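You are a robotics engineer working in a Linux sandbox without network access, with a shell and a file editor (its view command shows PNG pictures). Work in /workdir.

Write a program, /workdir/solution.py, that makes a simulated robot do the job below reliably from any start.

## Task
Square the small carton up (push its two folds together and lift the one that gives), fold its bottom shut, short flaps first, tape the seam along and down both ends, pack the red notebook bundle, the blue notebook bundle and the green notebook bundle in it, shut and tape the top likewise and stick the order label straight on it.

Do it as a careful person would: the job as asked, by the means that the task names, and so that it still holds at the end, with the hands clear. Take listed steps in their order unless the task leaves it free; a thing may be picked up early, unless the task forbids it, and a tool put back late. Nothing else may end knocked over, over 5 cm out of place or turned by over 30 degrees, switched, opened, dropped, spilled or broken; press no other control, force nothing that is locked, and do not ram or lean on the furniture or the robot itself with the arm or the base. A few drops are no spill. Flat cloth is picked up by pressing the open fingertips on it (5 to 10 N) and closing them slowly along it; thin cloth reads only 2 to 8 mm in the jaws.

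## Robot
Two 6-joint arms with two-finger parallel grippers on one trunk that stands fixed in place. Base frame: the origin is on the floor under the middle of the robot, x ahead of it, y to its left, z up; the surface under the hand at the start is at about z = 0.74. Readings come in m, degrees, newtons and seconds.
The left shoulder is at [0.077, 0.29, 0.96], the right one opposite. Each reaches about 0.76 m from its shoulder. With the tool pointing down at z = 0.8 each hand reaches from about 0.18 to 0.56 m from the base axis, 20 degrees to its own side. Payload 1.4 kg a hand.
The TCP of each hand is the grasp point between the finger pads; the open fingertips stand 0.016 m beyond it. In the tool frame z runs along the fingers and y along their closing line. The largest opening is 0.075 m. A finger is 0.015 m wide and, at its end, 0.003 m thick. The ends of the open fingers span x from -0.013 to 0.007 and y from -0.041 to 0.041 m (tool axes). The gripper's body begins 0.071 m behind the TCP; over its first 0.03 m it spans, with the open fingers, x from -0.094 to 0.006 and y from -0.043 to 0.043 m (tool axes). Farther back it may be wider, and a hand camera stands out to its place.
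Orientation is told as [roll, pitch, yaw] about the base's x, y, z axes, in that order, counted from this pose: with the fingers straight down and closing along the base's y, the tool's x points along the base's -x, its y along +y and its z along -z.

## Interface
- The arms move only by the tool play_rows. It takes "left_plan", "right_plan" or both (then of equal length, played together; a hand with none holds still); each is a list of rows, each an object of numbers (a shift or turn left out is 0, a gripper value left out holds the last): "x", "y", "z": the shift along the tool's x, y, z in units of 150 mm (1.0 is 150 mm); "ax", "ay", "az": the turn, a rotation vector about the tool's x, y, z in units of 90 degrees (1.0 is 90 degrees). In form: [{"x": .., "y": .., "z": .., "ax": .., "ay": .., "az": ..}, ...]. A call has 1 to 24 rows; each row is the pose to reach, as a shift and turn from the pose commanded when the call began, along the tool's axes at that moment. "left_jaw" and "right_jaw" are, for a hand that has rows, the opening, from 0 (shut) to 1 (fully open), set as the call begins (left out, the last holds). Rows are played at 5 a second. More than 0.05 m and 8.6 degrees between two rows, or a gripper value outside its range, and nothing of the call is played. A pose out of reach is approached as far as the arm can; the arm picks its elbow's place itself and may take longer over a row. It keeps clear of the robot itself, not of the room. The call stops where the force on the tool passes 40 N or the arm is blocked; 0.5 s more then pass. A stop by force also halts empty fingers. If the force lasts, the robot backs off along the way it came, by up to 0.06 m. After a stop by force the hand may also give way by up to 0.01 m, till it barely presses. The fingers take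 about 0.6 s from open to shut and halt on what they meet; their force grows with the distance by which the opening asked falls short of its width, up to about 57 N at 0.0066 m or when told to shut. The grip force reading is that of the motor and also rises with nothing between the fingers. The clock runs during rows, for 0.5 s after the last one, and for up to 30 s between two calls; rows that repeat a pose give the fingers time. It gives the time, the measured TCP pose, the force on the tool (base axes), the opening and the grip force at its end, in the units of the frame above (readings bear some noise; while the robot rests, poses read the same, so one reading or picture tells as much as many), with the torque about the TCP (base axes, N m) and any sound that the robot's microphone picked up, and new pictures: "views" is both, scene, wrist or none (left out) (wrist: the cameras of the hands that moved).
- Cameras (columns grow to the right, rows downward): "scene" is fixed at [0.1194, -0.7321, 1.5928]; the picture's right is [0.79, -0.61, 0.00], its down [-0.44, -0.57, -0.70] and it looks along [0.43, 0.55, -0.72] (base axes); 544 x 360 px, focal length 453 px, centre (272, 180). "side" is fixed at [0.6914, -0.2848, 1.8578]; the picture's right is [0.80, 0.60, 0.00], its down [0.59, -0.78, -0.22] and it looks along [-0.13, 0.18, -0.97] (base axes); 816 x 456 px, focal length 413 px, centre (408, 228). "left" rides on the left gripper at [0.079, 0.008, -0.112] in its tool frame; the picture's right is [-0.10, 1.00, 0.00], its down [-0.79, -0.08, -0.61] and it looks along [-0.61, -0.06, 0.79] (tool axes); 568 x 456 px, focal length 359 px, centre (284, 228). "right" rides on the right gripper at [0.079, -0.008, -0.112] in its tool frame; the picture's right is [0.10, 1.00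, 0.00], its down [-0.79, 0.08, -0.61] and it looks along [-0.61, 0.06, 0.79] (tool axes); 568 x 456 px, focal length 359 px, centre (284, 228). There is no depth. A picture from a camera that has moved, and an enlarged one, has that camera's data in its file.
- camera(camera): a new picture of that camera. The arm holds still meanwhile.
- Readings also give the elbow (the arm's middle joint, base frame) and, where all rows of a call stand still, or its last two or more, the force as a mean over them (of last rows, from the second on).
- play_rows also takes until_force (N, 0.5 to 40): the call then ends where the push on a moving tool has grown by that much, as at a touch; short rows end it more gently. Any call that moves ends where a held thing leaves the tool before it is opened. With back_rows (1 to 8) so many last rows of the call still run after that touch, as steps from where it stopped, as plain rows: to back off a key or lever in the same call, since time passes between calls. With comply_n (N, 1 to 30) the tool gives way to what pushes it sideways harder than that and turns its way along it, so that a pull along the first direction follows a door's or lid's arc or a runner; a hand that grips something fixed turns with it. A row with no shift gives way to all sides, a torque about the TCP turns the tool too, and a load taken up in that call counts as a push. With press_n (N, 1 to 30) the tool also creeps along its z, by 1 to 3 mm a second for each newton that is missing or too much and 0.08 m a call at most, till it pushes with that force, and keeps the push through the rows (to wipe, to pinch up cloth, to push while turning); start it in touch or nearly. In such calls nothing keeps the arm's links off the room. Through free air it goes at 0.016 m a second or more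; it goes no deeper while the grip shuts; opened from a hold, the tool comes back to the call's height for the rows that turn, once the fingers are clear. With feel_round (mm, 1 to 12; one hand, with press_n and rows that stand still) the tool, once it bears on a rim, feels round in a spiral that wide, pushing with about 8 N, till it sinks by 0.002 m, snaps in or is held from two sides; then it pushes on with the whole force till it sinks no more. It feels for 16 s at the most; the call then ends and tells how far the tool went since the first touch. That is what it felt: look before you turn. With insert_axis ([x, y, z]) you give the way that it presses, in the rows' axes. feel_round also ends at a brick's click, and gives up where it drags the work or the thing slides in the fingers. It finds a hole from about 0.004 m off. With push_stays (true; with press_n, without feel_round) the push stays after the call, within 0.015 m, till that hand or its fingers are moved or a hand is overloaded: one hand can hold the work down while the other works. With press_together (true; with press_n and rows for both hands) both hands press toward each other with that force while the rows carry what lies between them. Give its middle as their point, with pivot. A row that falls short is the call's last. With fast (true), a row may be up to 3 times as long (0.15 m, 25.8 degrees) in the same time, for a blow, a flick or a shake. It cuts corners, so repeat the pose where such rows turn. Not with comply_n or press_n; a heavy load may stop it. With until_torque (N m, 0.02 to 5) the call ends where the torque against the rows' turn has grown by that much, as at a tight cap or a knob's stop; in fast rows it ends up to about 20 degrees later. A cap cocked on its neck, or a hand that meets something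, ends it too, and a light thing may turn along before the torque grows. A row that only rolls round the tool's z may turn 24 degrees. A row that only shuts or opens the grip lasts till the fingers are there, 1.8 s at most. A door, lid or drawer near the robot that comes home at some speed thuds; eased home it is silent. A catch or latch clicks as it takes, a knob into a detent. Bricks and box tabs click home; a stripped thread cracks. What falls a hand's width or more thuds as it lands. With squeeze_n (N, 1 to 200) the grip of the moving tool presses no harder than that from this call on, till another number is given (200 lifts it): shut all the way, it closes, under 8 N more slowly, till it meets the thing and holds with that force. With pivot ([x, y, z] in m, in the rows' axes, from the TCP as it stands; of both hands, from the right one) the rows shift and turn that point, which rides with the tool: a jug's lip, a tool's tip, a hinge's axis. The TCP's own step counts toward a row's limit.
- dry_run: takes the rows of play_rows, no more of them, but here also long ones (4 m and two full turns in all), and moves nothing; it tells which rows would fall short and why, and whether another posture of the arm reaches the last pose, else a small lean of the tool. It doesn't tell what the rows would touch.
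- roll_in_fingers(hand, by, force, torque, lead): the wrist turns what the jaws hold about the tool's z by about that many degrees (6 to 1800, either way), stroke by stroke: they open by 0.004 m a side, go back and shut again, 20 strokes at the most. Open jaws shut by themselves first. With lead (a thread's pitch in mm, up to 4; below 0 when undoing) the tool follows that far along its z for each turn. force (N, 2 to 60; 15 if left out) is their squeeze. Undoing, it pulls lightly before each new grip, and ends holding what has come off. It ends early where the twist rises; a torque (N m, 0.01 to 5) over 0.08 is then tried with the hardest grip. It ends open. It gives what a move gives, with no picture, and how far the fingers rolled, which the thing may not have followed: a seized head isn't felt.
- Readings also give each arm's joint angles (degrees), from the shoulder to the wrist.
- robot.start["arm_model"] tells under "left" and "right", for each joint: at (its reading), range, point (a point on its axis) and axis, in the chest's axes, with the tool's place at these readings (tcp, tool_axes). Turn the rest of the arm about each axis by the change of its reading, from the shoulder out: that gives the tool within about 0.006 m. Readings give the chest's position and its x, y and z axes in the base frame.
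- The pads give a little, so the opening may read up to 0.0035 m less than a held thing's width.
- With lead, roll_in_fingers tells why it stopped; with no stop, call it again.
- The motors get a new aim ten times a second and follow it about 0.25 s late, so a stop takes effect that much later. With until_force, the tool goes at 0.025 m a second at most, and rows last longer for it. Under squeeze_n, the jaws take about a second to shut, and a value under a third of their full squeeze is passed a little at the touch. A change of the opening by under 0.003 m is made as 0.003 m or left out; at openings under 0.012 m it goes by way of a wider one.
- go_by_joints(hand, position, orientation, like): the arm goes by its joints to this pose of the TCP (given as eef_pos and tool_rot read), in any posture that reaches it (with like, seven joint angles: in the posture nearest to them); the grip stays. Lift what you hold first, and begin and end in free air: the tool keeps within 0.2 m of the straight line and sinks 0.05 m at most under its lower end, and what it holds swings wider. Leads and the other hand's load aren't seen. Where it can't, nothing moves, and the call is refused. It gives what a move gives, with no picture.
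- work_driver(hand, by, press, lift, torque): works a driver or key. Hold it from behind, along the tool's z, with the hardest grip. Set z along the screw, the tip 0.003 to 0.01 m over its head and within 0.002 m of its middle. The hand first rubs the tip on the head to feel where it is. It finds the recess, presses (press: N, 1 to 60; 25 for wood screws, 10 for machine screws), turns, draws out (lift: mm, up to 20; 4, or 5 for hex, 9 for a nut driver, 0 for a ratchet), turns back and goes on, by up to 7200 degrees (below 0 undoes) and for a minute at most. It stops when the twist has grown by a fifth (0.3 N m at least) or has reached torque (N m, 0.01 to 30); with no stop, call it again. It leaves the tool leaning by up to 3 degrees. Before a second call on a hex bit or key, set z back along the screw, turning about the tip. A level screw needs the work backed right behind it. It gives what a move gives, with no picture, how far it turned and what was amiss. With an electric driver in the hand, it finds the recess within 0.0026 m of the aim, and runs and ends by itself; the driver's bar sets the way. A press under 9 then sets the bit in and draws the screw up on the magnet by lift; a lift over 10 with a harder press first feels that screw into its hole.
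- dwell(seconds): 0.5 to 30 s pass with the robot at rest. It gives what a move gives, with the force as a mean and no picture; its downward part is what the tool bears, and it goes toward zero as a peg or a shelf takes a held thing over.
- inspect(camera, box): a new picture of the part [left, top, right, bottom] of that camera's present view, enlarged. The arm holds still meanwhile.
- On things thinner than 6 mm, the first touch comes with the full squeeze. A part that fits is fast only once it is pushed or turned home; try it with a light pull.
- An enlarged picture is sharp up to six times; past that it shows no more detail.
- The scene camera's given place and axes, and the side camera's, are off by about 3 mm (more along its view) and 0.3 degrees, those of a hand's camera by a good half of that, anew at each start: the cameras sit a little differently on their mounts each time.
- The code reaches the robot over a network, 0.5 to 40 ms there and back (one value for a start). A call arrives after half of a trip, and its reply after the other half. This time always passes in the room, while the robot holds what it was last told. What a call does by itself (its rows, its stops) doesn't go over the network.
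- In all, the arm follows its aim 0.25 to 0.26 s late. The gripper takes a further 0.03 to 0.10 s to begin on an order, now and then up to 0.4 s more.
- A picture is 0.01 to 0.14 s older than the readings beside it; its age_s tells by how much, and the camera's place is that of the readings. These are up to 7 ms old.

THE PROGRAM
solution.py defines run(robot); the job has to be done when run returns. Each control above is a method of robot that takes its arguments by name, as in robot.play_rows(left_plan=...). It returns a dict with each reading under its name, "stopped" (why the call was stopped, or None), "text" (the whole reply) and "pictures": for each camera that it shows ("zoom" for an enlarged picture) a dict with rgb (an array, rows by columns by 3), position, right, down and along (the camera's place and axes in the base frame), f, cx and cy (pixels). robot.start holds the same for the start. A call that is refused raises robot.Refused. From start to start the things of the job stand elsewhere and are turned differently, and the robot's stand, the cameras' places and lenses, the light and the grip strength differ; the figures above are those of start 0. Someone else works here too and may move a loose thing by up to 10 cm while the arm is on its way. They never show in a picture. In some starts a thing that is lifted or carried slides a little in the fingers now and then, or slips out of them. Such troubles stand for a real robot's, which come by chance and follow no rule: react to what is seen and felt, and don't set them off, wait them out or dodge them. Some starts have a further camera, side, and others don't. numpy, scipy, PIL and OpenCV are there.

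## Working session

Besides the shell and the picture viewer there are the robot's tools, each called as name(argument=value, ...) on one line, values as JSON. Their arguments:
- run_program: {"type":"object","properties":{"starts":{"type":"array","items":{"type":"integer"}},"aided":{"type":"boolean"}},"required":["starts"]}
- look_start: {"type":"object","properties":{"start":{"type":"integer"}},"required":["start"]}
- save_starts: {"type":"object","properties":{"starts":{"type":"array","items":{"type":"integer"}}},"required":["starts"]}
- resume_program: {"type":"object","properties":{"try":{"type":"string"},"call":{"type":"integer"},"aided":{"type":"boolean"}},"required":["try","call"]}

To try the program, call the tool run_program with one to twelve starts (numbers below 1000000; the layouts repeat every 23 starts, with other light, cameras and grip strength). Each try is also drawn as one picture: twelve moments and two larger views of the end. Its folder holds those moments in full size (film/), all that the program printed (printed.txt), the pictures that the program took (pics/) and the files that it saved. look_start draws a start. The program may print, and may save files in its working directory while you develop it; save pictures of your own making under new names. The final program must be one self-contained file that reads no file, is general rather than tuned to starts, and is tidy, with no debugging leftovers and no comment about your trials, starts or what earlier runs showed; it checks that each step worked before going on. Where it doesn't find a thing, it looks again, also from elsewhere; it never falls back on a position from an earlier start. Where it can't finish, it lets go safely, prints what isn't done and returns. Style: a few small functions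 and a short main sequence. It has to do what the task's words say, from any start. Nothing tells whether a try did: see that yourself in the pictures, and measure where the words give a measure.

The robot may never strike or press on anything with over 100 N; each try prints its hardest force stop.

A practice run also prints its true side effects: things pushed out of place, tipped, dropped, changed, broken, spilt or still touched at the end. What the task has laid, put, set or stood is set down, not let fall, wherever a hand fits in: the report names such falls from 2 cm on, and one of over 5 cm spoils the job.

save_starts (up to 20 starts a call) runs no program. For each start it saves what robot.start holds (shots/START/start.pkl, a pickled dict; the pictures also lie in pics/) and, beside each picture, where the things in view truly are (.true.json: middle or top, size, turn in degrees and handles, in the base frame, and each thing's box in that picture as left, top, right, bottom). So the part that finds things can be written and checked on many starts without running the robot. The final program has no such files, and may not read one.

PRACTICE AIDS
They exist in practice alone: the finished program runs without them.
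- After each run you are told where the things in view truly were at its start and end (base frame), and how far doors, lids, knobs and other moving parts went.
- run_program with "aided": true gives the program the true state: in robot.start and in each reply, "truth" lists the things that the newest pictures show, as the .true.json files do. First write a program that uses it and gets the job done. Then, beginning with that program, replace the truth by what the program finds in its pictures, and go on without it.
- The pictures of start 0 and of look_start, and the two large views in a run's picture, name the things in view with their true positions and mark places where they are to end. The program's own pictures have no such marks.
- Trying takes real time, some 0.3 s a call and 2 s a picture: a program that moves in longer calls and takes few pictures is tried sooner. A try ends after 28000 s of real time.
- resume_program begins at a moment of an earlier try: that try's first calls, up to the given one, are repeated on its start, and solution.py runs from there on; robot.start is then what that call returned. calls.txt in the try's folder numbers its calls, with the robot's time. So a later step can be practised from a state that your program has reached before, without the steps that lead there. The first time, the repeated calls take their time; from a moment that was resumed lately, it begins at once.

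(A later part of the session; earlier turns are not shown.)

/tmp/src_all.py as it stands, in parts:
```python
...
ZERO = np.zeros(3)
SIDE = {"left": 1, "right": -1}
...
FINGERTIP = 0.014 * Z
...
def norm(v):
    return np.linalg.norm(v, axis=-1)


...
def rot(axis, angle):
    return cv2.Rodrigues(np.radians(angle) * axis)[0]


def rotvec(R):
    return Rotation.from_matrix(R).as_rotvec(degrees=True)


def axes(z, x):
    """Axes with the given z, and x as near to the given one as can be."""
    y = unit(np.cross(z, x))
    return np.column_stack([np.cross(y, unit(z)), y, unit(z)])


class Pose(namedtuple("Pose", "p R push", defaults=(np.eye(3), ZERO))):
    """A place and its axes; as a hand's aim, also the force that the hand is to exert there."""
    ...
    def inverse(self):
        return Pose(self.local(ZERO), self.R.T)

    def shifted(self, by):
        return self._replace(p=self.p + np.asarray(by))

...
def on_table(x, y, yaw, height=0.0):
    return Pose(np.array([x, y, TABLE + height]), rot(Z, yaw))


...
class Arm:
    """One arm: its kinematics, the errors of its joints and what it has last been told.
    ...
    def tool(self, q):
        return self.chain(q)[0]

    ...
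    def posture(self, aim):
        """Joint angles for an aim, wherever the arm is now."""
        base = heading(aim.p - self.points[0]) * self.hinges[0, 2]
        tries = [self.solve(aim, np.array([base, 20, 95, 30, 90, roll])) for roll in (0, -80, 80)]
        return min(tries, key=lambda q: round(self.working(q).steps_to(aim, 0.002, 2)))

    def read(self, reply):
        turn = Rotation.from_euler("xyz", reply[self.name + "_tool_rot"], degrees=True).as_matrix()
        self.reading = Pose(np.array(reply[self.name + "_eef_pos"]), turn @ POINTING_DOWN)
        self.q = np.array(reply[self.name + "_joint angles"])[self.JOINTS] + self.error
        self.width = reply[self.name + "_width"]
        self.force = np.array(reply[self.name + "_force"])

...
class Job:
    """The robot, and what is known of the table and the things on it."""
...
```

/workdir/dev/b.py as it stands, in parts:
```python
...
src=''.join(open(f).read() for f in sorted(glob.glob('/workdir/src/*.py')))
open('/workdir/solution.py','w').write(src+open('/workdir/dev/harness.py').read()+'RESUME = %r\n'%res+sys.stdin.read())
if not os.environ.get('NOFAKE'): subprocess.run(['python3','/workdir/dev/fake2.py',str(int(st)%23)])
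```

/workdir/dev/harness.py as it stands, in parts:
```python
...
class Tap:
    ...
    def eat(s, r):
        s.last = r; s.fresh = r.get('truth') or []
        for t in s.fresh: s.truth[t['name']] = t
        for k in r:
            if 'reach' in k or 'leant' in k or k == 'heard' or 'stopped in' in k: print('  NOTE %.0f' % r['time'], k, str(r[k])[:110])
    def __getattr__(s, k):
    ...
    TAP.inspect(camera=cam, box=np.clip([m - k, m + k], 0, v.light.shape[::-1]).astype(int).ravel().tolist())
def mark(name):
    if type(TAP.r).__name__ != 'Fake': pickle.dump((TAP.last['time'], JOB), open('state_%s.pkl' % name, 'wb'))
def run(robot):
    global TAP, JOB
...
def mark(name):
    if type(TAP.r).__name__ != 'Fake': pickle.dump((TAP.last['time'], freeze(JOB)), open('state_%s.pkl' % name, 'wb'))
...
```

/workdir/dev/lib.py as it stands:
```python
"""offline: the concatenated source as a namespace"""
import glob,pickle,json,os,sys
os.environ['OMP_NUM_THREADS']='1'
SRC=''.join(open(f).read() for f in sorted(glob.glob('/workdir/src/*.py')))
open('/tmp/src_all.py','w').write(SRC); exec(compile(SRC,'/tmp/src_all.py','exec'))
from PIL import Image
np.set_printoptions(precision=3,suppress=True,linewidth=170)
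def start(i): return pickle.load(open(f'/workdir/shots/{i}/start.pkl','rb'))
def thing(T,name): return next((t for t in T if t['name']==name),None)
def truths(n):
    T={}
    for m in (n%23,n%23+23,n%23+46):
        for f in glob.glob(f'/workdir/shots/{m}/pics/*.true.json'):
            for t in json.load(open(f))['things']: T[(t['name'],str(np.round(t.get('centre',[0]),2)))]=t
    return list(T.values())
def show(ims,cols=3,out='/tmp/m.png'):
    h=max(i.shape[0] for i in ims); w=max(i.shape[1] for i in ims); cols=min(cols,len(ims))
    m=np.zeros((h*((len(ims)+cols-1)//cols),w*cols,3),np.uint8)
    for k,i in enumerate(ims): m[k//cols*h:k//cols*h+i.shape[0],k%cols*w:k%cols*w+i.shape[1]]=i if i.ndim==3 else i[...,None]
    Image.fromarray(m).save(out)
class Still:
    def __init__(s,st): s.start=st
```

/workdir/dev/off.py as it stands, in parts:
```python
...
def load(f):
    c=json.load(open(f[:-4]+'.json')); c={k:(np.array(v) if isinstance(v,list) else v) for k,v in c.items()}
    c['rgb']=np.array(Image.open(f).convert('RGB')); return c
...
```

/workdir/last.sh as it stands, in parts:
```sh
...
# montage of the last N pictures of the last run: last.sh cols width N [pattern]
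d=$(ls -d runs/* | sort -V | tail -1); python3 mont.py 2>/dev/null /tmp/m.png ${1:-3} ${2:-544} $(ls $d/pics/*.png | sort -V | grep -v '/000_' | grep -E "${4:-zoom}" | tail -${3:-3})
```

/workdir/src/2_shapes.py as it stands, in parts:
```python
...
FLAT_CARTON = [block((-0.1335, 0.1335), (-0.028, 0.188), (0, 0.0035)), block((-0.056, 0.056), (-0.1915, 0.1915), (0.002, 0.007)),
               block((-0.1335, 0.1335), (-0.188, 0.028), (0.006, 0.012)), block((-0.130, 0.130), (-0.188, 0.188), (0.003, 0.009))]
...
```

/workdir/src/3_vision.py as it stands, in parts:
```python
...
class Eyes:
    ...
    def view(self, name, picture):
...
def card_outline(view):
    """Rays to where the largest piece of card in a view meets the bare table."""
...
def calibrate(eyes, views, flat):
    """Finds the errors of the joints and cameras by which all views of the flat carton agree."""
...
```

```bash
cd /workdir && cat dev/base.py
```

```text
import numpy as np, cv2, json, time, sys
from scipy.spatial.transform import Rotation as Rot
np.set_printoptions(precision=4, suppress=True, linewidth=160)
DOWN = np.diag([-1.0, 1.0, -1.0])
def rpy(r, p, y): return Rot.from_euler('xyz', [r, p, y], degrees=True).as_matrix() @ DOWN
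def to_rpy(R): return Rot.from_matrix(R @ DOWN.T).as_euler('xyz', degrees=True)
def row(p0, R0, p, R):
    d = R0.T @ (np.asarray(p) - p0) / 0.15
    a = Rot.from_matrix(R0.T @ R).as_rotvec(degrees=True) / 90
    return dict(zip(('x', 'y', 'z', 'ax', 'ay', 'az'), map(float, (*d, *a))))
def unit(v): v = np.asarray(v, float); return v / np.linalg.norm(v)
def rot(axis, deg): return Rot.from_rotvec(unit(axis) * np.radians(deg)).as_matrix()
X, Y, Z = np.eye(3)
def frame(z, x):
    z = unit(z); x = unit(np.asarray(x, float) - z * np.dot(x, z)); return np.column_stack([x, np.cross(z, x), z])
def frame_y(z, y):
    z = unit(z); y = unit(np.asarray(y, float) - z * np.dot(y, z)); return np.column_stack([np.cross(y, z), y, z])
J = [0, 1, 3, 4, 5, 6]
def skew(a): return np.array([[0, -a[2], a[1]], [a[2], 0, -a[0]], [-a[1], a[0], 0]])
class Kin:
    def __init__(s, start, hand):
        m = start['arm_model'][hand]; c = np.array(start['chest position'])
        s.q0 = np.array(m['at'])[J]; s.lim = np.array(m['range'])[J]
        s.pt = np.array(m['point'])[J] + c; s.ax = np.array([unit(a) for a in np.array(m['axis'])[J]])
        s.p0 = np.array(m['tcp']) + c; s.R0 = Rot.from_matrix(np.transpose(m['tool_axes'])).as_matrix()
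        s.K = [skew(a) for a in s.ax]; s.K2 = [k @ k for k in s.K]
    def chain(s, q):
        R = np.eye(3); t = np.zeros(3); pts = []; axs = []
        for i, a in enumerate(np.radians(np.asarray(q) - s.q0)):
            pts.append(R @ s.pt[i] + t); axs.append(R @ s.ax[i])
            Ri = np.eye(3) + np.sin(a) * s.K[i] + (1 - np.cos(a)) * s.K2[i]
            t = t + R @ (s.pt[i] - Ri @ s.pt[i]); R = R @ Ri
        return R @ s.p0 + t, R @ s.R0, np.array(pts), np.array(axs)
    def fk(s, q): return s.chain(q)[:2]
    def ik(s, p, R, q=None, n=40):
        q = np.array(s.q0 if q is None else q, float)
        for _ in range(n):
            pc, Rc, pts, axs = s.chain(q)
            e = np.r_[p - pc, 0.2 * Rot.from_matrix(R @ Rc.T).as_rotvec()]
            if np.linalg.norm(e) < 1e-4: break
            Jm = np.vstack([np.cross(axs, pc - pts).T, 0.2 * axs.T])
            dq = np.degrees(np.linalg.solve(Jm.T @ Jm + 1e-4 * np.eye(6), Jm.T @ e))
            q = np.clip(q + dq * min(1, 25 / np.abs(dq).max()), s.lim[:, 0], s.lim[:, 1])
        return q, np.linalg.norm(e)
    def near(s, p, R, q, w=0.02, n=40):
        """nearest reachable joints, the position first"""
        lo, hi = s.lim[:, 0] + 2, s.lim[:, 1] - 2; q = np.clip(q, lo, hi)
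        for _ in range(n):
            pc, Rc, pts, axs = s.chain(q)
            e = np.r_[p - pc, w * Rot.from_matrix(R @ Rc.T).as_rotvec()]
            Jm = np.vstack([np.cross(axs, pc - pts).T, w * axs.T])
            for _ in range(3):
                dq = np.degrees(np.linalg.solve(Jm.T @ Jm + 1e-6 * np.eye(6), Jm.T @ e))
                stuck = ((q <= lo) & (dq < 0)) | ((q >= hi) & (dq > 0))
                if not stuck.any(): break
                Jm[:, stuck] = 0
            if np.abs(dq).max() < .02: break
            q = np.clip(q + dq * min(1, 12 / np.abs(dq).max()), lo, hi)
        return q
def project(c, P):
    d = np.asarray(P) - c['position']; w = d @ c['along']
    return np.stack([c['cx'] + c['f'] * (d @ c['right']) / w, c['cy'] + c['f'] * (d @ c['down']) / w], -1)
def ray(c, uv):
    uv = np.asarray(uv, float)
    return np.asarray(c['along']) + (uv[..., :1] - c['cx']) / c['f'] * np.asarray(c['right']) + (uv[..., 1:] - c['cy']) / c['f'] * np.asarray(c['down'])
def on_plane(c, uv, z):
    d = ray(c, uv); return np.asarray(c['position']) + d * ((z - c['position'][2]) / d[..., 2:])
def slerp(Ra, Rb, t): return Ra @ Rot.from_rotvec(Rot.from_matrix(Ra.T @ Rb).as_rotvec() * t).as_matrix()
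def angle(Ra, Rb): return np.degrees(Rot.from_matrix(Ra.T @ Rb).magnitude())
HANDS = ('left', 'right')
class Bot:
    def __init__(s, robot):
        s.r = robot; s.last = robot.start
        s.cmd = {h: s.pose(h) for h in HANDS}
        s.cams = {}; s.log = []
        if 'RESUME' in globals(): s.cmd = {h: (np.array(p), np.array(R)) for h, (p, R) in RESUME.items()}
        import pickle
        st = robot.start if 'arm_model' in robot.start else pickle.load(open('/workdir/shots/2/start.pkl', 'rb'))
        s.kin = {h: Kin(st, h) for h in HANDS}; s.truth = robot.start.get('truth')
    def pose(s, h): return np.array(s.last[h + '_eef_pos']), rpy(*s.last[h + '_tool_rot'])
    def q(s, h): return np.array(s.last[h + '_joint angles'])[J]
    def force(s, h): return np.array(s.last[h + '_force'])
    def took(s, r):
        s.last = r
        for k in r:
            if not (k in ('stopped', 'text', 'time', 'truth', 'pictures') or k.startswith(('left_', 'right_', 'chest')) or 'joints allow' in k or 'stops so far' in k or 'stopped in' in k): print('  NOTE', k, r[k])
        if r['stopped']: print('  STOPPED', r['stopped'])
    def keep(s):
        import pickle
        if type(s.r).__name__ != 'Fake': pickle.dump(({k: v for k, v in s.last.items() if k != 'pictures'}, dict(s.cmd)), open('log.pkl', 'ab'))
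    def jump(s, h, p, R, like=None):
        kw = {} if like is None else {'like': [float(v) for v in np.insert(like, 2, 0)]}
        s.took(s.r.go_by_joints(hand=h, position=[float(v) for v in p], orientation=[float(v) for v in to_rpy(R)], **kw))
        s.cmd[h] = s.pose(h) if s.last['stopped'] else (np.array(p, float), R)
        s.keep()
    def move(s, left=None, right=None, step=0.03, turn=8.0, hold=0, **kw):
        """left/right: pose or list of poses (equal length)"""
        ways = {h: (w if isinstance(w, list) else [w]) for h, w in zip(HANDS, (left, right)) if w is not None}
        rows = {h: [] for h in ways}; at = dict(s.cmd)
        for k in range(len(next(iter(ways.values())))):
            n = max(max(np.linalg.norm(w[k][0] - at[h][0]) / step, angle(w[k][1], at[h][1]) / turn) for h, w in ways.items())
            n = max(1, int(np.ceil(n - 1e-6)))
            for h, w in ways.items():
                rows[h] += [(at[h][0] + (w[k][0] - at[h][0]) * i / n, slerp(at[h][1], w[k][1], i / n)) for i in range(1, n + 1)]
                at[h] = rows[h][-1]
        for h in rows: rows[h] += [rows[h][-1]] * hold
        N = len(rows[h])
        for h in rows:
            q = s.q(h)
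            worst = (0, None)
            for i, w in enumerate(rows[h]):
                q = s.kin[h].near(*w, q); got = s.kin[h].fk(q); e, a = np.linalg.norm(got[0] - w[0]), angle(got[1], w[1])
                if e > 0.006 or a > 30: raise RuntimeError('unreachable %s %s %s q=%s e=%.3f a=%.0f' % (h, w[0], to_rpy(w[1]).round(), q.round(), e, a))
                if a > .2: rows[h][i] = got
                if a > worst[0]: worst = (a, w[0].round(3), q.round())
            if worst[0] > 3: print('  RELAXED %s %.0f' % (h, worst[0]), *worst[1:], file=sys.stderr if type(s.r).__name__ == 'Fake' else sys.stdout)
        for i in range(0, N, 24):
            s.took(s.r.play_rows(**{h + '_plan': [row(*s.cmd[h], *w) for w in rows[h][i:i + 24]] for h in rows}, **kw))
            for h in rows: s.cmd[h] = s.pose(h) if s.last['stopped'] else rows[h][i:i + 24][-1]
            s.keep()
            if s.last['stopped']: return False
            for h in rows: s.log.append((h, s.cmd[h], s.pose(h), s.q(h), s.force(h), s.last[h + '_wrist_torque']))
        return True
    def joints(s, h, q, **kw):
        q0 = s.kin[h].ik(*s.cmd[h], s.q(h))[0]; n = int(np.abs(q - q0).max() / 6) + 1
        return s.move(**{h: [s.kin[h].fk(q0 + (q - q0) * i / n) for i in range(1, n + 1)]}, **kw)
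    def jaw(s, h, width, **kw):
        return s.move(**{h: s.cmd[h], h + '_jaw': float(np.clip(width / 0.075, 0, 1))}, **kw)
    def settle(s, n=2, **goal):
        for _ in range(n):
            new = {}
            for h, (p, R) in goal.items():
                pm, Rm = s.pose(h)
                if np.linalg.norm(p - pm) > 0.0012 or angle(R, Rm) > 1: new[h] = (s.cmd[h][0] + (p - pm) * 0.8, slerp(np.eye(3), R @ Rm.T, .8) @ s.cmd[h][1])
            if not new: return
            s.move(**new)
    def loaded(s, h, pose, F, tool=(0, 0, 0.014)):
        k = s.kin[h]; q = k.ik(*pose, s.q(h))[0]; p, R, pts, axs = k.chain(q)
        return k.fk(q + np.degrees(np.cross(axs, p + R @ np.asarray(tool) - pts) @ np.asarray(F, float) / np.array([50, 70, 70, 12, 9, 9])))
    def zoom(s, cam, P, rad):
        if cam not in s.cams: s.cams[cam] = s.r.start.get('pictures', {}).get(cam) or s.r.camera(camera=cam)['pictures'][cam]
        c = s.cams[cam]; u, v = project(c, P); k = c['f'] * rad / ((np.asarray(P) - c['position']) @ c['along']); H, W = c['rgb'].shape[:2]
        r = s.r.inspect(camera=cam, box=[int(max(0, u - k)), int(max(0, v - k)), int(min(W, u + k)), int(min(H, v + k))])
        s.truth = r.get('truth'); return r['pictures']['zoom']
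    def state(s, tag='', hands=HANDS):
        for h in hands:
            p, R = s.pose(h)
            print(tag, h[0], 'p', p.round(3), 'err', ((p - s.cmd[h][0]) * 1000).round(0), '%.1fd' % angle(R, s.cmd[h][1]), 'F', s.force(h).round(0), 'q', s.q(h).round(0), 'w', s.last[h + '_width'])
def thing(T, name): return next((t for t in T if t['name'] == name), None)
def hinges(T): return ' '.join(''.join(w[0] if w != 'back' else 'k' for w in t['name'].split()[2:]) + '=%d' % t['now'] for t in sorted(T, key=lambda t: t['name']) if 'now' in t)
def at(P, R, tool=(0, 0, 0.014)): return (np.asarray(P, float) - R @ np.asarray(tool, float), R)
def up(pose, d): return (pose[0] + (np.asarray(d) if np.ndim(d) else d * Z), pose[1])
def look(b, tag='', P=(0.43, -0.2, 0.82), rad=0.22, cam='scene'):
    c = b.zoom(cam, P, rad)
    if b.truth:
        t = thing(b.truth, 'small carton'); print(tag, 't=%.0f' % b.last['time'], hinges(b.truth), t and (t['centre'], t['yaw'], t['tilt']))
    return c
def hand_balls(w):
    B = []
    for s in (-1, 1):
        for x, z, r in ((0, .011, .003), (-.002, .002, .004), (.001, -.012, .005), (-.016, -.012, .005), (-.002, -.03, .008), (-.03, -.03, .008), (-.004, -.055, .011), (-.04, -.05, .011), (-.06, -.056, .011), (-.083, -.064, .011)):
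            B.append((x, s * (w / 2 + r * .8), z, r))
        for x in (-.008, -.044, -.08): B.append((x, s * .028, -.083, .015))
    B += [(-.044, 0, -.11, .03), (-.044, 0, -.14, .03), (-.08, 0, -.105, .015), (.01, 0, -.124, .007), (.035, 0, -.124, .007), (.06, 0, -.124, .007), (.088, 0, -.124, .019)]
    return np.array(B)
def arm_balls(k, q, w):
    p, R, pts, axs = k.chain(q); B = hand_balls(w)
    out = [np.c_[p + B[:, :3] @ R.T, B[:, 3]]]
    for a, c, n, r in ((pts[4], pts[5], 2, .036), (pts[2], pts[3], 6, .04), (pts[1], pts[2], 4, .045)):
        out.append(np.c_[np.linspace(a, c, n + 1)[1:] if r > .044 else np.linspace(a, c, n), np.full(n, r)])
    return np.vstack(out)
def box_gap(B, box):
    c, R, half = box; d = np.abs((B[:, :3] - c) @ R) - half
    return np.linalg.norm(np.maximum(d, 0), axis=1) + np.minimum(d.max(1), 0) - B[:, 3]
BODY = (np.array([.06, 0, .855]), np.eye(3), np.array([.12, .42, .04]))
def margin(k, q): return min((q - k.lim[:, 0]).min(), (k.lim[:, 1] - q).min())
def gun_grasp(s, tau, a=-0.205, deep=0.005):
    """tool pose in the gun frame (a,b,n)"""
    z = np.array([np.sin(np.radians(tau)), 0, -np.cos(np.radians(tau))]); return np.array([a, 0.0435, 0]) + deep * z, frame_y(z, s * Y)
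def gun_pose(P, d, lean):
    """roller at P, travelling along d, handle leaning ahead by lean"""
    c, s = np.cos(np.radians(lean)), np.sin(np.radians(lean)); a = -Z * c - d * s; b = -d * c + Z * s
    return np.asarray(P, float), np.column_stack([a, b, np.cross(a, b)])
def mul(A, B): return A[0] + A[1] @ B[0], A[1] @ B[1]
def inv(A): return -A[1].T @ A[0], A[1].T
def ik_any(k, p, R):
    best = None
    for q4, q5, q6 in ((30, 90, 0), (0, 90, 90), (0, 90, -90), (30, 30, 60), (30, 150, -60), (30, 30, -60), (30, 150, 60)):
        q, e = k.ik(p, R, [0, 30, 90, q4, q5, q6])
        if best is None or e < best[1]: best = (q, e)
        if e < 1e-3: break
    return best
def gun_true(T):
    g = thing(T, 'red tape gun'); R = rot(Z, g['yaw']); return np.array(g['handles'][0]) - R @ [-0.23, 0.0435, 0], R
def gunlook(b, tag, P, rad=0.2, cam='side'):
    if cam in HANDS: b.truth = b.r.camera(camera=cam).get('truth')
    else: b.zoom(cam, P, rad)
    g = thing(b.truth, 'red tape gun'); print(tag, g and {k: v for k, v in g.items() if k not in ('box', 'name')}, [t['name'] for t in b.truth if 'tape' in t['name']])
TIP = np.array([0, 0, 0.014])
def tip(b, h): p, R = b.pose(h); return p + R @ TIP
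def span(b): return np.linalg.norm(tip(b, 'left') - tip(b, 'right'))
def now(b, tag=''):
    T = b.last.get('truth') or []; t = thing(T, 'small carton'); print(tag, hinges(T), t and (t['centre'], t['yaw'], t['tilt']), 'FL', b.force('left').round(), 'FR', b.force('right').round())
def squeeze(b, A, C, RL, RR, F, down=0):
    d = unit(C - A); return b.loaded('left', at(A, RL), F * d - down * Z), b.loaded('right', at(C, RR), -F * d - down * Z)
def both(b, pairs, **kw): return b.move(left=[p[0] for p in pairs], right=[p[1] for p in pairs], **kw)
def reach(b, h, T, dz=.05):
    b.move(**{h: up(T, dz)}); b.settle(**{h: up(T, dz)}); b.move(**{h: up(b.cmd[h], -dz)}); b.settle(**{h: T})
def gun_at(x, y, yaw): R = rot(Z, yaw); return np.array([x, y, 0.769]) - R @ [-0.23, 0.0435, 0], R
def gun_cmd(b, G, g, F=(0, 0, 0), h='right'): return b.loaded(h, b.loaded(h, mul(G, g), (0, 0, 4.0), mul(inv(g), (np.array([-.12, .05, 0]), np.eye(3)))[0]), F, inv(g)[0])
def sn(a): return np.sin(np.radians(a))
def cs(a): return np.cos(np.radians(a))
def on_flap(H, n, a, r, off=.005): return H + r * (cs(a) * Z - sn(a) * n) + off * (sn(a) * Z + cs(a) * n), -(sn(a) * Z + cs(a) * n)
GUN = np.array([(0, 0, n, .014) for n in (-.016, .016)] + [(-.03, .018, 0, .028), (-.103, .063, 0, .056)] + [(a, .0435, 0, .018) for a in (-.17, -.2, -.23, -.255, -.278)])
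def gun_balls(G): return np.c_[G[0] + GUN[:, :3] @ G[1].T, GUN[:, 3]]
def ball_gap(A, B): return (np.linalg.norm(A[:, None, :3] - B[None, :, :3], axis=2) - A[:, None, 3] - B[None, :, 3]).min()
def gun_fit(t, G):
    from scipy.optimize import least_squares
    def mk(x): return G[0] + x[:3], Rot.from_rotvec(x[3:]).as_matrix() @ G[1]
    def res(x):
        p, R = mk(x); a = R[:, 0]
        return np.r_[(p + R @ [-.137, .06, 0] - t['centre']) * 1e3, (p + R @ [-.23, .0435, 0] - t['handles'][0]) * 1e3, np.degrees(np.arccos(R[2, 2])) - t['tilt'], 57 * (a[1] * cs(t['yaw']) - a[0] * sn(t['yaw'])), x[3:] * 2]
    return mk(least_squares(res, np.zeros(6)).x)
def real(b): return type(b.r).__name__ != 'Fake'
def gaps(b, g=None):
    B = {h: arm_balls(b.kin[h], b.q(h), b.last[h + '_width']) for h in HANDS}
    if g is not None: B['right'] = np.vstack([B['right'], gun_balls(mul(b.pose('right'), inv(g)))])
    return 'gap %.0f body %.0f' % (1e3 * ball_gap(B['left'], B['right']), 1e3 * min(box_gap(B[h], BODY).min() for h in HANDS))
```

View /workdir/start0/pics/000_scene.png

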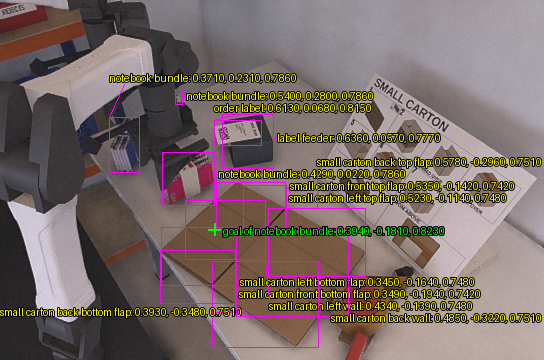

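```bash
cd /workdir && python3 - <<'E'
s=open('dev/harness.py').read()
s=s.replace("s.last = r; s.fresh = r.get('truth') or []","s.last = r; s.fresh = r.get('truth') or []; s.time = r.get('time', vars(s).get('time', 0))")
s=s.replace("% r['time'], k,","% s.time, k,")
s=s.replace("""def mark(name):
    if type(TAP.r).__name__ != 'Fake': pickle.dump((TAP.last['time'], JOB), open('state_%s.pkl' % name, 'wb'))
""","")
s=s.replace("TAP.last['time']","TAP.time")
open('dev/harness.py','w').write(s)
E
ls runs/051_start5/pics | grep png | tr '\n' ' '; cat runs/051_start5/pics/$(ls runs/051_start5/pics | grep -v true | grep json | sed -n 8p); head -c 600 runs/051_start5/printed.txt; ls shots | wc -l
python3 - <<'E'
import sys; sys.path.insert(0,'/workdir/dev')
from lib import *
for n in range(23):
    T=truths(n); t=thing(T,'small carton'); l=thing(T,'small carton left wall')
    print(n,t and (t['centre'],t['size'],t['yaw']), l and l.get('now'))
E
```

```text
000_left.png 000_right.png 000_scene.png 000_side.png 002_left.png 004_right.png 007_right.png 009_right.png 012_right.png 014_right.png 016_right.png 019_right.png 021_right.png 023_right.png 026_right.png 028_right.png 030_right.png 031_zoom.png 032_zoom.png 035_left.png 037_left.png 040_left.png 042_left.png 044_left.png 047_left.png 049_left.png 052_left.png 054_left.png 057_left.png 059_left.png 061_left.png 063_left.png 066_left.png 067_scene.png 068_side.png {"position": [0.2826, -0.3361, 1.1839], "right": [-0.9264, 0.0064, -0.3766], "down": [-0.1552, 0.9046, 0.3972], "along": [0.3431, 0.4264, -0.8369], "f": 358.8, "cx": 284.0, "cy": 228.0, "age_s": 0.09}[ 0.477 -0.241  1.   ] 0.8945339845004653 [ 0.465 -0.254  1.636] 0.9126134036719901 [ 1.161  0.163  0.342 -3.01  -2.854  2.012] [-2.955  0.9   -0.301  3.116 -2.567 -5.067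]
Traceback (most recent call last):
  File "solution.py", line 617, in run
    mark('end')
    ~~~~^^^^^^^
  File "solution.py", line 631, in mark
    if type(TAP.r).__name__ != 'Fake': pickle.dump((TAP.last['tim28
0 ([0.442, -0.168, 0.742], [0.22, 0.111, 0.004], -74.0) 2.0
1 ([0.456, -0.146, 0.742], [0.22, 0.111, 0.004], -105.0) 2.0
2 ([0.435, -0.145, 0.742], [0.22, 0.111, 0.004], -90.0) 2.0
3 ([0.455, -0.178, 0.742], [0.22, 0.111, 0.004], -93.0) 2.0
4 ([0.455, -0.148, 0.742], [0.22, 0.111, 0.004], -94.0) 2.0
5 ([0.47, -0.159, 0.742], [0.22, 0.111, 0.004], -86.0) 2.0
6 ([0.435, -0.145, 0.742], [0.22, 0.111, 0.004], -90.0) 2.0
7 ([0.489, -0.076, 0.742], [0.22, 0.111, 0.004], -89.0) 2.0
8 ([0.432, -0.101, 0.742], [0.22, 0.111, 0.004], -98.0) 2.0
9 ([0.466, -0.25, 0.742], [0.22, 0.111, 0.004], -96.0) 2.0
10 ([0.405, -0.08, 0.742], [0.22, 0.111, 0.004], -93.0) 2.0
11 ([0.381, -0.064, 0.742], [0.22, 0.111, 0.004], -76.0) 2.0
12 None 2.0
13 None 2.0
14 ([0.506, -0.133, 0.742], [0.22, 0.111, 0.004], -69.0) 2.0
15 ([0.435, -0.195, 0.742], [0.22, 0.111, 0.004], -90.0) 2.0
16 None 2.0
17 ([0.524, -0.185, 0.742], [0.22, 0.111, 0.004], -90.0) 2.0
18 ([0.37, -0.079, 0.742], [0.22, 0.111, 0.004], -97.0) 2.0
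19 ([0.502, -0.051, 0.742], [0.22, 0.111, 0.004], -90.0) 2.0
20 ([0.485, -0.095, 0.742], [0.22, 0.111, 0.004], -90.0) 2.0
21 ([0.492, -0.042, 0.742], [0.22, 0.111, 0.004], -108.0) 2.0
22 ([0.449, -0.283, 0.742], [0.22, 0.111, 0.004], -102.0) 2.0
```

```bash
cd /workdir && cat > dev/reb.py <<'E'
"""rebuilds views from a run's pictures"""
import sys; sys.path.insert(0,'/workdir/dev')
from lib import *
def pic(f):
    p=json.load(open(f[:-4]+'.json')); p['rgb']=np.array(Image.open(f).convert('RGB')); return p
def rebuild(d):
    st=dict(start(2)); st['pictures']={f.split('_')[-1][:-4]:pic(f) for f in glob.glob(d+'/pics/000_*.png')}
    job=Job(Still(st)); out=[]
    mounts={h:Pose(np.array([.079,.008*SIDE[h],-.112]),np.eye(3)) for h in SIDE}
    s2=start(2)
    for h in SIDE: p=s2['pictures'][h]; mounts[h]=job.hands[h].reading.inverse()@Pose(np.array(p['position']),axes(p['along'],p['right']))
    for f in sorted(glob.glob(d+'/pics/*.png')):
        k,name=f.split('/')[-1][:-4].split('_')
        if k=='000': continue
        p=pic(f)
        if name=='zoom': name=min(job.eyes.fixed,key=lambda c:norm(np.subtract(job.eyes.fixed[c]['position'],p['position'])))
        if name in SIDE:
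            arm=job.hands[name]; arm.reading=Pose(np.array(p['position']),axes(p['along'],p['right']))@mounts[name].inverse(); arm.q=arm.posture(arm.reading@Pose(FINGERTIP)); arm.width=0
        v=job.eyes.view(name,p); v.rgb=p['rgb']; out.append(v)
    return job,out
E
cat > /tmp/c1.py <<'E'
import sys; sys.path.insert(0,'/workdir/dev')
from reb import *
import time
for n in (2,5,9,14,18,21,22):
    job,V=rebuild('/workdir/runs/051_start%d'%n); t=thing(truths(n),'small carton'); yaw=t['yaw']+90; c=np.array(t['centre'])-.08*rot(Z,yaw)[:,1]; T=np.array([*c[:2],yaw])
    nf=len(job.eyes.fixed); views=V[1:11]+V[13:-4-nf]
    t0=time.time(); flat,miss=calibrate(job.eyes,views,T)
    print(n,len(views),((flat-T)*[1e3,1e3,1]).round(1),'%.2f'%miss,job.hands.left.error.round(1),job.hands.right.error.round(1),(job.hands.left.camera_shift*1e3).round(1),(job.hands.right.camera_shift*1e3).round(1),[rotvec(r).round(2) for r in job.eyes.turn.values()],'%.0fs'%(time.time()-t0),[len(card_outline(v)) for v in views if v.camera not in SIDE])
E
python3 /tmp/c1.py
```

```text
2 22 [-0.  -4.3 -0.3] 0.81 [-1.   0.3  0.  -0.2 -2.3  0.8] [ 0.2  0.7 -0.4 -0.8  2.2  2.5] [ 1.1 -0.3  0.3] [-0.3 -1.5 -0.4] [array([-0.08, -0.07, -0.13]), array([-0.21,  0.08, -0.09])] 5s [95, 208]
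5 22 [-10.7 -13.2  -2.5] 0.91 [ 1.2  0.3  0.3 -3.  -2.8  1.9] [-2.8  0.9 -0.3  3.1 -2.6 -4.8] [-0.2 -0.7 -0.9] [-1.4  1.  -0.1] [array([-0.22,  0.31,  0.14]), array([-0.41,  0.36, -0.2 ])] 6s [96, 166]
9 22 [ -9.6 -12.1  -0.6] 0.88 [ 0.8  0.1  0.4 -2.3 -1.5 -0.8] [-0.3  0.9 -0.4  2.6  1.7 -4.8] [-0.8 -0.4 -1.2] [-0.4 -0.5  0.1] [array([-0.07,  0.43,  0.1 ]), array([-0.65,  0.57, -0.08])] 5s [37, 230]
14 22 [-4.8 -8.4 -0.3] 0.81 [ 0.5 -0.2  0.6 -1.4  0.   1.4] [-0.8 -0.   0.4  0.9  1.3  3.1] [ 0.   0.5 -0.6] [ 0.3 -1.5  0.3] [array([-0.34,  0.22, -0.09]), array([-0.39,  0.15, -0.16])] 6s [77, 208]
18 22 [-0.8  2.7  1.4] 0.81 [-2.7  0.6  0.6  2.8 -1.7  1.6] [ 1.1  0.1 -0.3 -0.5  1.5  0.9] [-0.9  0.7  0.1] [ 1.3 -0.5 -0.6] [array([0.05, 0.09, 0.12]), array([0.21, 0.12, 0.03])] 5s [113, 190]
21 22 [-5.9 -8.5  0. ] 0.76 [-0.5  0.2  0.4  0.7 -1.9  1.1] [-0.9  0.6 -0.1  1.6  0.4 -2.9] [ 0.4  0.6 -0.8] [ 1.7 -0.2  0.9] [array([-0.26,  0.06, -0.05]), array([-0.34,  0.16, -0.04])] 5s [30, 180]
22 22 [ 8.8  0.1 -0. ] 1.06 [-0.6  0.2  0.3 -0.3  0.6 -2.1] [-0.3  0.  -0.2 -2.5 -0.4 -1.7] [-1.8  0.5 -0.4] [-0.8 -0.4 -1.6] [array([-0.01, -0.19, -0.06]), array([ 0.11, -0.23,  0.06])] 5s [118, 180]
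```

```bash
cd /workdir && cat > /tmp/c2.py <<'E'
import sys; sys.path.insert(0,'/workdir/dev')
from reb import *
def outline_miss(pose,rays,flat):
    camera = on_table(*flat).inverse() @ pose
    rays = rays @ camera.R.T
    off = [(abs(camera.p + rays * (z - camera.p[2]) / rays[:, 2:] - plate.mean(0)) - np.ptp(plate, axis=0) / 2)[:, :2].max(1) for plate in FLAT_CARTON for z in plate[:2, 2]]
    return np.min(off, 0) * 900 * abs(rays[:, 2]) / norm(rays)
def cal(job,views,O,T,fix,js=[1.5,1,1,2,2.2,3],gain=1e-6,mrot=1e-4,grow=1e-4,foc=1e-6,k1=1e-6,base=1e-6):
    per=np.r_[js,[.0012]*3,[gain]*6,[mrot]*3,foc,k1,grow,[base]*3]; n=len(per)
    spread=np.r_[np.array([.1,.1,30])*(1e-4 if fix else 1),per,per,[.3]*6]
    def misses(x):
        v=x*spread; out=[]
        for w,r in zip(views,O):
            g=0
            if w.camera in SIDE:
                a=v[3+n*(w.camera=='right'):][:n]; P=(job.hands[w.camera].tool(w.q+a[:6]+a[9:15]*(w.q-[30,20,90,40,90,0]))@w.mount.shifted(a[6:9])@Pose(ZERO,rot(a[15:18],1))).shifted(a[21:24])
                r=r.copy(); r[:,:2]*=1+a[18]+a[19]*(r[:,:2]**2).sum(1,keepdims=True); g=a[20]
            else: P=Pose(w.mount.p,rot(v[-6:][3*(w.camera=='side'):][:3],1)@w.mount.R)
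            out.append(outline_miss(P,r,T+v[:3])+g)
        return np.concatenate(out)
    x=np.zeros(len(spread))
    for s in (12,4,1.5):
        def res(x): m=misses(x); return np.r_[.2*m/(1+(m/s)**2)**.4,x]
        R=least_squares(res,x,max_nfev=12); x=R.x
    v=x*spread; sd=np.sqrt(np.diag(np.linalg.inv(R.jac.T@R.jac)))*spread
    return v,n,R.cost,np.median(abs(misses(x))),sd
def load(n):
    job,V=rebuild('/workdir/runs/051_start%d'%n); t=thing(truths(n),'small carton'); yaw=t['yaw']+90; c=np.array(t['centre'])-.08*rot(Z,yaw)[:,1]; T=np.array([*c[:2],yaw])
    nf=len(job.eyes.fixed); views=V[1:11]+V[13:-4-nf]; return job,views,[card_outline(v) for v in views],T
if __name__=='__main__':
  for n in (5,9):
    job,views,O,T=load(n)
    for fix,kw in ((0,{}),(1,{}),(0,dict(grow=1)),(1,dict(grow=1)),(0,dict(grow=1,mrot=.2)),(0,dict(grow=1,gain=.01)),(0,dict(grow=1,foc=.01,k1=.02)),(1,dict(grow=1,base=.01))):
        v,k,c,m,sd=cal(job,views,O,T,fix,**kw); a,b=v[3:3+k],v[3+k:3+2*k]
        print(n,fix,*kw,'cost %.1f med %.2f'%(c,m),(v[:3]*[1e3,1e3,1]).round(1),(sd[:3]*[1e3,1e3,1]).round(1),a[:6].round(1),b[:6].round(1),*[(z[9:][abs(z[9:])>2e-4]) for z in (a,b)])
E
python3 /tmp/c2.py
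```

```text
5 0 cost 75.3 med 0.90 [-11.2 -18.9  -2.2] [1.2 2.4 0.3] [ 1.2 -0.   0.5 -3.1 -2.9  2.2] [-3.5  1.  -0.4  3.3 -2.5 -5.7] [] []
5 1 cost 97.1 med 1.71 [-0. -0. -0.] [0. 0. 0.] [-0.   0.3  0.3 -2.9 -2.7  2.6] [-0.5  0.9 -0.7  2.2 -2.3 -4.9] [] []
5 0 grow cost 71.4 med 0.93 [-9.7 -8.2 -1.2] [1.5 2.5 0.3] [ 0.5  0.7  0.1 -2.8 -2.9  2.8] [-2.1  0.4 -0.2  3.2 -2.6 -5.3] [1.919] [-1.102]
5 1 grow cost 83.6 med 1.15 [-0. -0. -0.] [0. 0. 0.] [-0.5  0.7  0.1 -2.8 -2.9  3. ] [-1.4 -0.2 -0.3  2.7 -2.9 -5.7] [2.008] [-3.109]
5 0 grow mrot cost 68.8 med 0.88 [-10.1  -7.   -1.2] [1.5 2.5 0.3] [ 0.6  0.8  0.1 -2.7 -2.7  3. ] [-1.9  0.3 -0.1  3.1 -2.5 -5.2] [-0.198 -0.183 -0.096  1.971] [-0.032  0.135  0.064 -1.077]
5 0 grow gain cost 62.7 med 0.81 [-7.7 -4.4 -0.8] [2.3 2.6 0.3] [-0.1 -0.5  0.7 -2.1 -3.   2.9] [-1.7  1.1 -1.1  3.3 -2.6 -5.3] [ 0.007  0.007 -0.003 -0.005 -0.007 -0.004  1.696] [-0.004 -0.009  0.003  0.003  0.003 -0.005 -1.233]
5 0 grow foc k1 cost 71.2 med 0.91 [-9.9 -8.2 -1.2] [1.5 2.5 0.3] [ 0.5  0.8  0.  -2.8 -2.9  2.9] [-2.1  0.4 -0.2  3.2 -2.6 -5.3] [0.002 0.006 1.853] [ 0.002  0.001 -1.201]
5 1 grow base cost 55.0 med 0.75 [-0.  0. -0.] [0. 0. 0.] [-0.8 -0.1  0.2 -3.1 -3.1  2.4] [-0.7  0.7  0.   3.2 -2.6 -5.2] [ 0.305 -0.009  0.012 -0.001] [-0.397  0.015 -0.001  0.   ]
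9 0 cost 66.4 med 0.88 [ -9.9 -13.1  -0.5] [1.4 2.1 0.3] [ 0.9  0.1  0.4 -2.4 -1.5 -0.8] [-0.5  0.9 -0.5  2.6  1.7 -5. ] [] []
9 1 cost 79.2 med 1.19 [-0. -0.  0.] [0. 0. 0.] [-0.2 -0.1  0.7 -2.3 -1.5 -1.2] [ 1.6  1.  -1.1  2.2  1.6 -3.4] [] []
9 0 grow cost 63.3 med 0.88 [-7.9 -7.1 -0.2] [1.6 2.4 0.3] [ 0.5  0.5  0.1 -2.1 -1.5 -0.7] [ 0.3  0.4 -0.2  2.6  1.6 -4.4] [1.034] [-1.047]
9 1 grow cost 70.6 med 1.00 [-0. -0.  0.] [0. 0. 0.] [-0.3  0.5  0.1 -2.1 -1.5 -1.1] [ 1.2  0.  -0.5  2.5  1.2 -3.7] [1.087] [-2.238]
9 0 grow mrot cost 60.8 med 0.81 [-7.9 -6.6 -0.1] [1.6 2.4 0.3] [ 0.6  0.6 -0.  -2.  -1.3 -0.7] [ 0.4  0.3 -0.2  2.6  1.6 -4.4] [-0.27  -0.063 -0.034  1.167] [ 0.12   0.004  0.017 -1.056]
9 0 grow gain cost 55.3 med 0.75 [-5.8 -3.4  0.1] [2.4 2.7 0.3] [ 0.2 -0.4  0.6 -1.7 -1.6 -0.8] [ 0.6  1.1 -1.   2.6  1.6 -4.2] [ 0.003  0.007 -0.002 -0.003 -0.007 -0.002  0.95 ] [-0.005 -0.014  0.001  0.003  0.002 -0.005 -0.917]
9 0 grow foc k1 cost 62.1 med 0.83 [-9.2 -8.8 -0.3] [1.6 2.6 0.3] [ 0.7  0.5  0.  -2.  -1.4 -0.7] [ 0.   0.5 -0.1  2.5  1.6 -4.6] [-0.007 -0.003  1.326] [ 0.006  0.007 -1.368]
9 1 grow base cost 52.7 med 0.77 [ 0. -0.  0.] [0. 0. 0.] [ 0.3  0.3  0.  -2.4 -1.5 -1. ] [ 0.6  0.5 -0.4  3.1  1.6 -4.2] [ 0.032 -0.     0.013 -0.001] [-0.135  0.012  0.004 -0.004]
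```

```bash
cd /workdir && cat > /tmp/c3.py <<'E'
import sys; sys.path.insert(0,'/tmp')
from c2 import *
for n in (2,5,9):
    s=start(n); print(n,s['chest position'],s['chest axes'][0],[s['arm_model'][h]['point'][0] for h in SIDE],[s[h+'_eef_pos'] for h in SIDE],[s[h+'_joint angles'] for h in SIDE])
for n in (5,9,22):
    job,views,O,T=load(n)
    for fix,kw in ((1,dict(mrot=3,ms=.01)),(1,dict(ms=.01)),(1,dict(base=.01)),(1,dict(js=[5]*6))):
        v,k,c,m,sd=cal(job,views,O,T,fix,**kw); a,b=v[3:3+k],v[3+k:3+2*k]
        print(n,fix,*kw,'cost %.1f med %.2f'%(c,m),a[:6].round(1),b[:6].round(1),*[(z[6:][abs(z[6:])>2e-5]) for z in (a,b)])
E
sed -i 's/base=1e-6):/base=1e-6,ms=.0012):/; s/\[.0012\]\*3/[ms]*3/' /tmp/c2.py; python3 /tmp/c3.py
```

```text
2 [-0.0, 0.0, 0.9599] [1.0, 0.0, 0.0] [[0.06, 0.3, -0.0409], [0.06, -0.3, -0.0409]] [[0.2967, 0.1503, 1.0011], [0.2608, -0.0844, 1.0006]] [[27.8, 10.0, 0.0, 88.9, 80.8, 89.5, 27.6], [41.6, 11.9, 0.0, 86.6, 81.3, 90.3, 41.4]]
5 [-0.0, -0.0002, 0.9599] [1.0, -0.0002, 0.0] [[0.06, 0.3, -0.0409], [0.06, -0.3, -0.0409]] [[0.2564, 0.0971, 1.0012], [0.3117, -0.1221, 1.0024]] [[40.4, 9.5, 0.0, 89.4, 81.1, 90.3, 40.2], [31.3, 16.1, 0.0, 81.0, 82.5, 90.4, 31.0]]
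9 [0.0, 0.0001, 0.9601] [1.0, -0.0002, 0.0] [[0.06, 0.3, -0.0409], [0.06, -0.3, -0.0409]] [[0.2609, 0.0761, 1.0014], [0.3219, -0.2278, 1.0013]] [[42.2, 13.2, 0.0, 85.0, 81.7, 89.5, 42.0], [13.0, 9.0, 0.0, 90.0, 80.6, 89.5, 13.1]]
5 1 mrot ms cost 69.3 med 0.94 [-0.5  0.8  0.  -2.6 -2.8  1.7] [-0.7 -0.9 -0.1  2.9 -2.  -3.1] [ 0.009 -0.003 -0.015 -0.566  0.519 -0.97 ] [-0.018 -0.007  0.006  1.613  1.934 -0.467]
5 1 ms cost 77.3 med 1.21 [-0.6  0.7  0.2 -2.8 -2.9  2.9] [-0.9 -0.6 -0.2  3.  -2.3 -5.3] [ 0.005 -0.001 -0.018] [-0.008  0.003  0.011]
5 1 base cost 55.3 med 0.76 [-0.8 -0.2  0.4 -3.2 -3.1  2.4] [-0.8  0.9 -0.1  3.2 -2.6 -5.2] [ 0.    -0.001 -0.    -0.01   0.013 -0.001] [-0.001  0.001 -0.001  0.016 -0.001 -0.   ]
5 1 js cost 89.5 med 1.52 [-0.3 -0.7  1.6 -3.4 -2.9  2.5] [-0.4  3.7 -5.   5.2 -2.3 -4.7] [-0.    -0.001 -0.001] [-0.002 -0.001  0.001]
9 1 mrot ms cost 61.6 med 0.89 [-0.1  0.7 -0.  -1.9 -1.3 -0.9] [ 1.2 -0.3 -0.   2.2  1.4 -2.1] [ 0.005  0.003 -0.01  -0.531 -0.363  0.202] [-0.012 -0.003  0.003  1.345  1.039 -0.986]
9 1 ms cost 66.9 med 0.94 [-0.2  0.6  0.2 -2.1 -1.5 -1.2] [ 1.6 -0.1 -0.7  2.5  1.5 -3.5] [ 0.001  0.001 -0.012] [-0.002 -0.001  0.008]
9 1 base cost 52.7 med 0.77 [ 0.3  0.3  0.  -2.4 -1.5 -1.1] [ 0.6  0.5 -0.4  3.1  1.6 -4.2] [-0.001  0.    -0.    -0.     0.013 -0.001] [-0.    -0.    -0.001  0.013  0.004 -0.005]
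9 1 js cost 74.3 med 1.15 [-0.3 -0.4  1.1 -2.5 -1.5 -1.3] [ 1.6  1.7 -1.9  2.7  1.6 -3.5] [-0.    -0.001 -0.001] [-0.    -0.001  0.001]
22 1 mrot ms cost 48.9 med 0.77 [-0.1  0.1  0.2  0.2  0.7 -1. ] [-0.3  1.4  0.4 -3.2 -0.1 -1.4] [-0.     0.001 -0.001 -0.436 -0.475  0.619] [ 0.005 -0.003 -0.013 -0.608  0.74  -0.419]
22 1 ms cost 51.4 med 0.87 [-0.1  0.1  0.3  0.1  0.6 -1.7] [-0.5  1.2  0.7 -3.5 -0.3 -2. ] [-0.004 -0.001 -0.003] [ 0.001  0.001 -0.015]
22 1 base cost 57.7 med 1.05 [ 0.1  0.2  0.3 -0.3  0.5 -1.7] [ 0.1  0.2 -0.7 -2.4 -0.3 -1.5] [-0.002  0.    -0.001  0.     0.004  0.002] [-0.001 -0.    -0.002 -0.013  0.001  0.   ]
22 1 js cost 65.7 med 1.23 [-0.1 -0.   0.5 -0.2  0.5 -1.7] [-0.5 -1.6  1.8 -2.9 -0.3 -2. ] [-0.002 -0.    -0.001] [ 0.     0.    -0.001]
```

```bash
cd /workdir && cat > /tmp/c3.py <<'E'
import sys; sys.path.insert(0,'/tmp')
from c2 import *
A={h:Arm(h,start(2)) for h in SIDE}
print([ (n,[( (A[h].tool(Arm(h,start(n)).q).p-Arm(h,start(n)).reading.p)*1e3).round(1).tolist() for h in SIDE]) for n in (5,9,14,18,22)])
for n in (5,9,22):
    job,views,O,T=load(n)
    v,k,c,m,sd=cal(job,views,O,T,1,base=.01,ms=.01)
    for h,a in zip(SIDE,(v[3:3+k],v[3+k:3+2*k])):
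        E=np.array([((A[h].tool(w.q+a[:6])@Pose(a[6:9])).p+a[21:24]-A[h].tool(w.q).p)*1e3 for w in views if w.camera==h])
        J=np.array([(A[h].tool(w.q+a[:6]).p-A[h].tool(w.q).p)*1e3 for w in views if w.camera==h])
        print(n,h,'%.1f'%c,a[6:9],a[21:24],'tcp err',E.mean(0).round(),E.std(0).round(),norm(E).round(),'joint part',J.mean(0).round())
E
python3 /tmp/c3.py; head -c 1500 runs/051_start5/calls.txt; ls runs/051_start5
```

```text
[(5, [[-0.0, -0.4, 0.0], [0.1, 0.3, -0.3]]), (9, [[-0.1, 0.1, -0.1], [0.1, -0.0, -0.2]]), (14, [[-0.1, -0.0, -0.4], [0.1, 0.0, -0.0]]), (18, [[0.1, -0.1, -0.5], [-0.1, -0.3, 0.1]]), (22, [[0.1, -0.2, 0.2], [-0.0, 0.1, -0.0]])]
5 left 51.2 [ 0.002 -0.002 -0.004] [-0.006  0.012 -0.001] tcp err [-6.  5.  5.] [4. 3. 6.] [ 9. 14. 10.  8. 12. 13. 17. 12. 13.  8.] joint part [  3. -10.   3.]
5 right 51.2 [-0.002  0.002 -0.005] [ 0.018 -0.001 -0.002] tcp err [ 8. -0. -2.] [2. 3. 3.] [ 7. 10. 11.  9. 10. 11.  6.  5.  8. 11.] joint part [-10.   0.  -4.]
9 left 48.7 [-0.002  0.001 -0.002] [-0.001  0.012 -0.001] tcp err [1. 4. 3.] [4. 3. 2.] [ 4.  6.  4.  7. 10. 10. 11.  5.  5.  8.] joint part [ 2. -8.  2.]
9 right 48.7 [ 0.001 -0.001 -0.006] [ 0.016  0.004 -0.006] tcp err [ 5.  2. -3.] [4. 3. 3.] [ 5. 13. 11.  8.  6.  9. 10.  3.  6.  7.] joint part [-9. -2. -3.]
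22 left 46.8 [-0.005 -0.    -0.001] [0.    0.002 0.002] tcp err [2. 2. 1.] [2. 2. 2.] [4. 2. 2. 3. 5. 7. 7. 6. 3. 4.] joint part [ 1.  2. -3.]
22 right 46.8 [-0.    0.   -0.01] [-0.007  0.    -0.001] tcp err [ 3. -5.  3.] [3. 7. 3.] [ 9. 10. 10. 11. 13. 14. 12.  6.  8. 12.] joint part [12. -5. -6.]
1 3.0 s play_rows
2 3.0 s camera
3 5.0 s play_rows
4 5.0 s camera
5 8.3 s play_rows
6 8.3 s camera
7 10.9 s play_rows
8 10.9 s camera
9 13.9 s play_rows
10 13.9 s camera
11 16.3 s play_rows
12 16.3 s camera
13 18.6 s play_rows
14 18.6 s camera
15 21.9 s play_rows
16 21.9 s camera
17 24.0 s play_rows
18 24.1 s camera
19 26.8 s play_rows
20 26.9 s camera
21 29.8 s play_rows
22 29.8 s camera
23 32.1 s play_rows
24 32.1 s camera
25 33.7 s play_rows
26 33.7 s camera
27 33.7 s inspect
28 33.8 s inspect
29 36.2 s play_rows
30 36.2 s camera
31 40.4 s play_rows
32 40.5 s camera
33 42.6 s play_rows
34 42.6 s camera
35 45.4 s play_rows
36 45.4 s camera
37 47.4 s play_rows
38 47.4 s camera
39 50.4 s play_rows
40 50.4 s camera
41 54.2 s play_rows
42 54.3 s camera
43 56.6 s play_rows
44 56.6 s camera
45 59.0 s play_rows
46 59.0 s camera
47 62.6 s play_rows
48 62.6 s camera
49 64.4 s play_rows
50 64.4 s camera
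51 66.0 s play_rows
52 66.1 s camera
53 67.3 s play_rows
54 67.3 s camera
55 69.5 s play_rows
56 69.5 s camera
57 69.5 s camera
58 69.6 s camera
calls.txt
film
film.png
pics
printed.txt
solution.py
```

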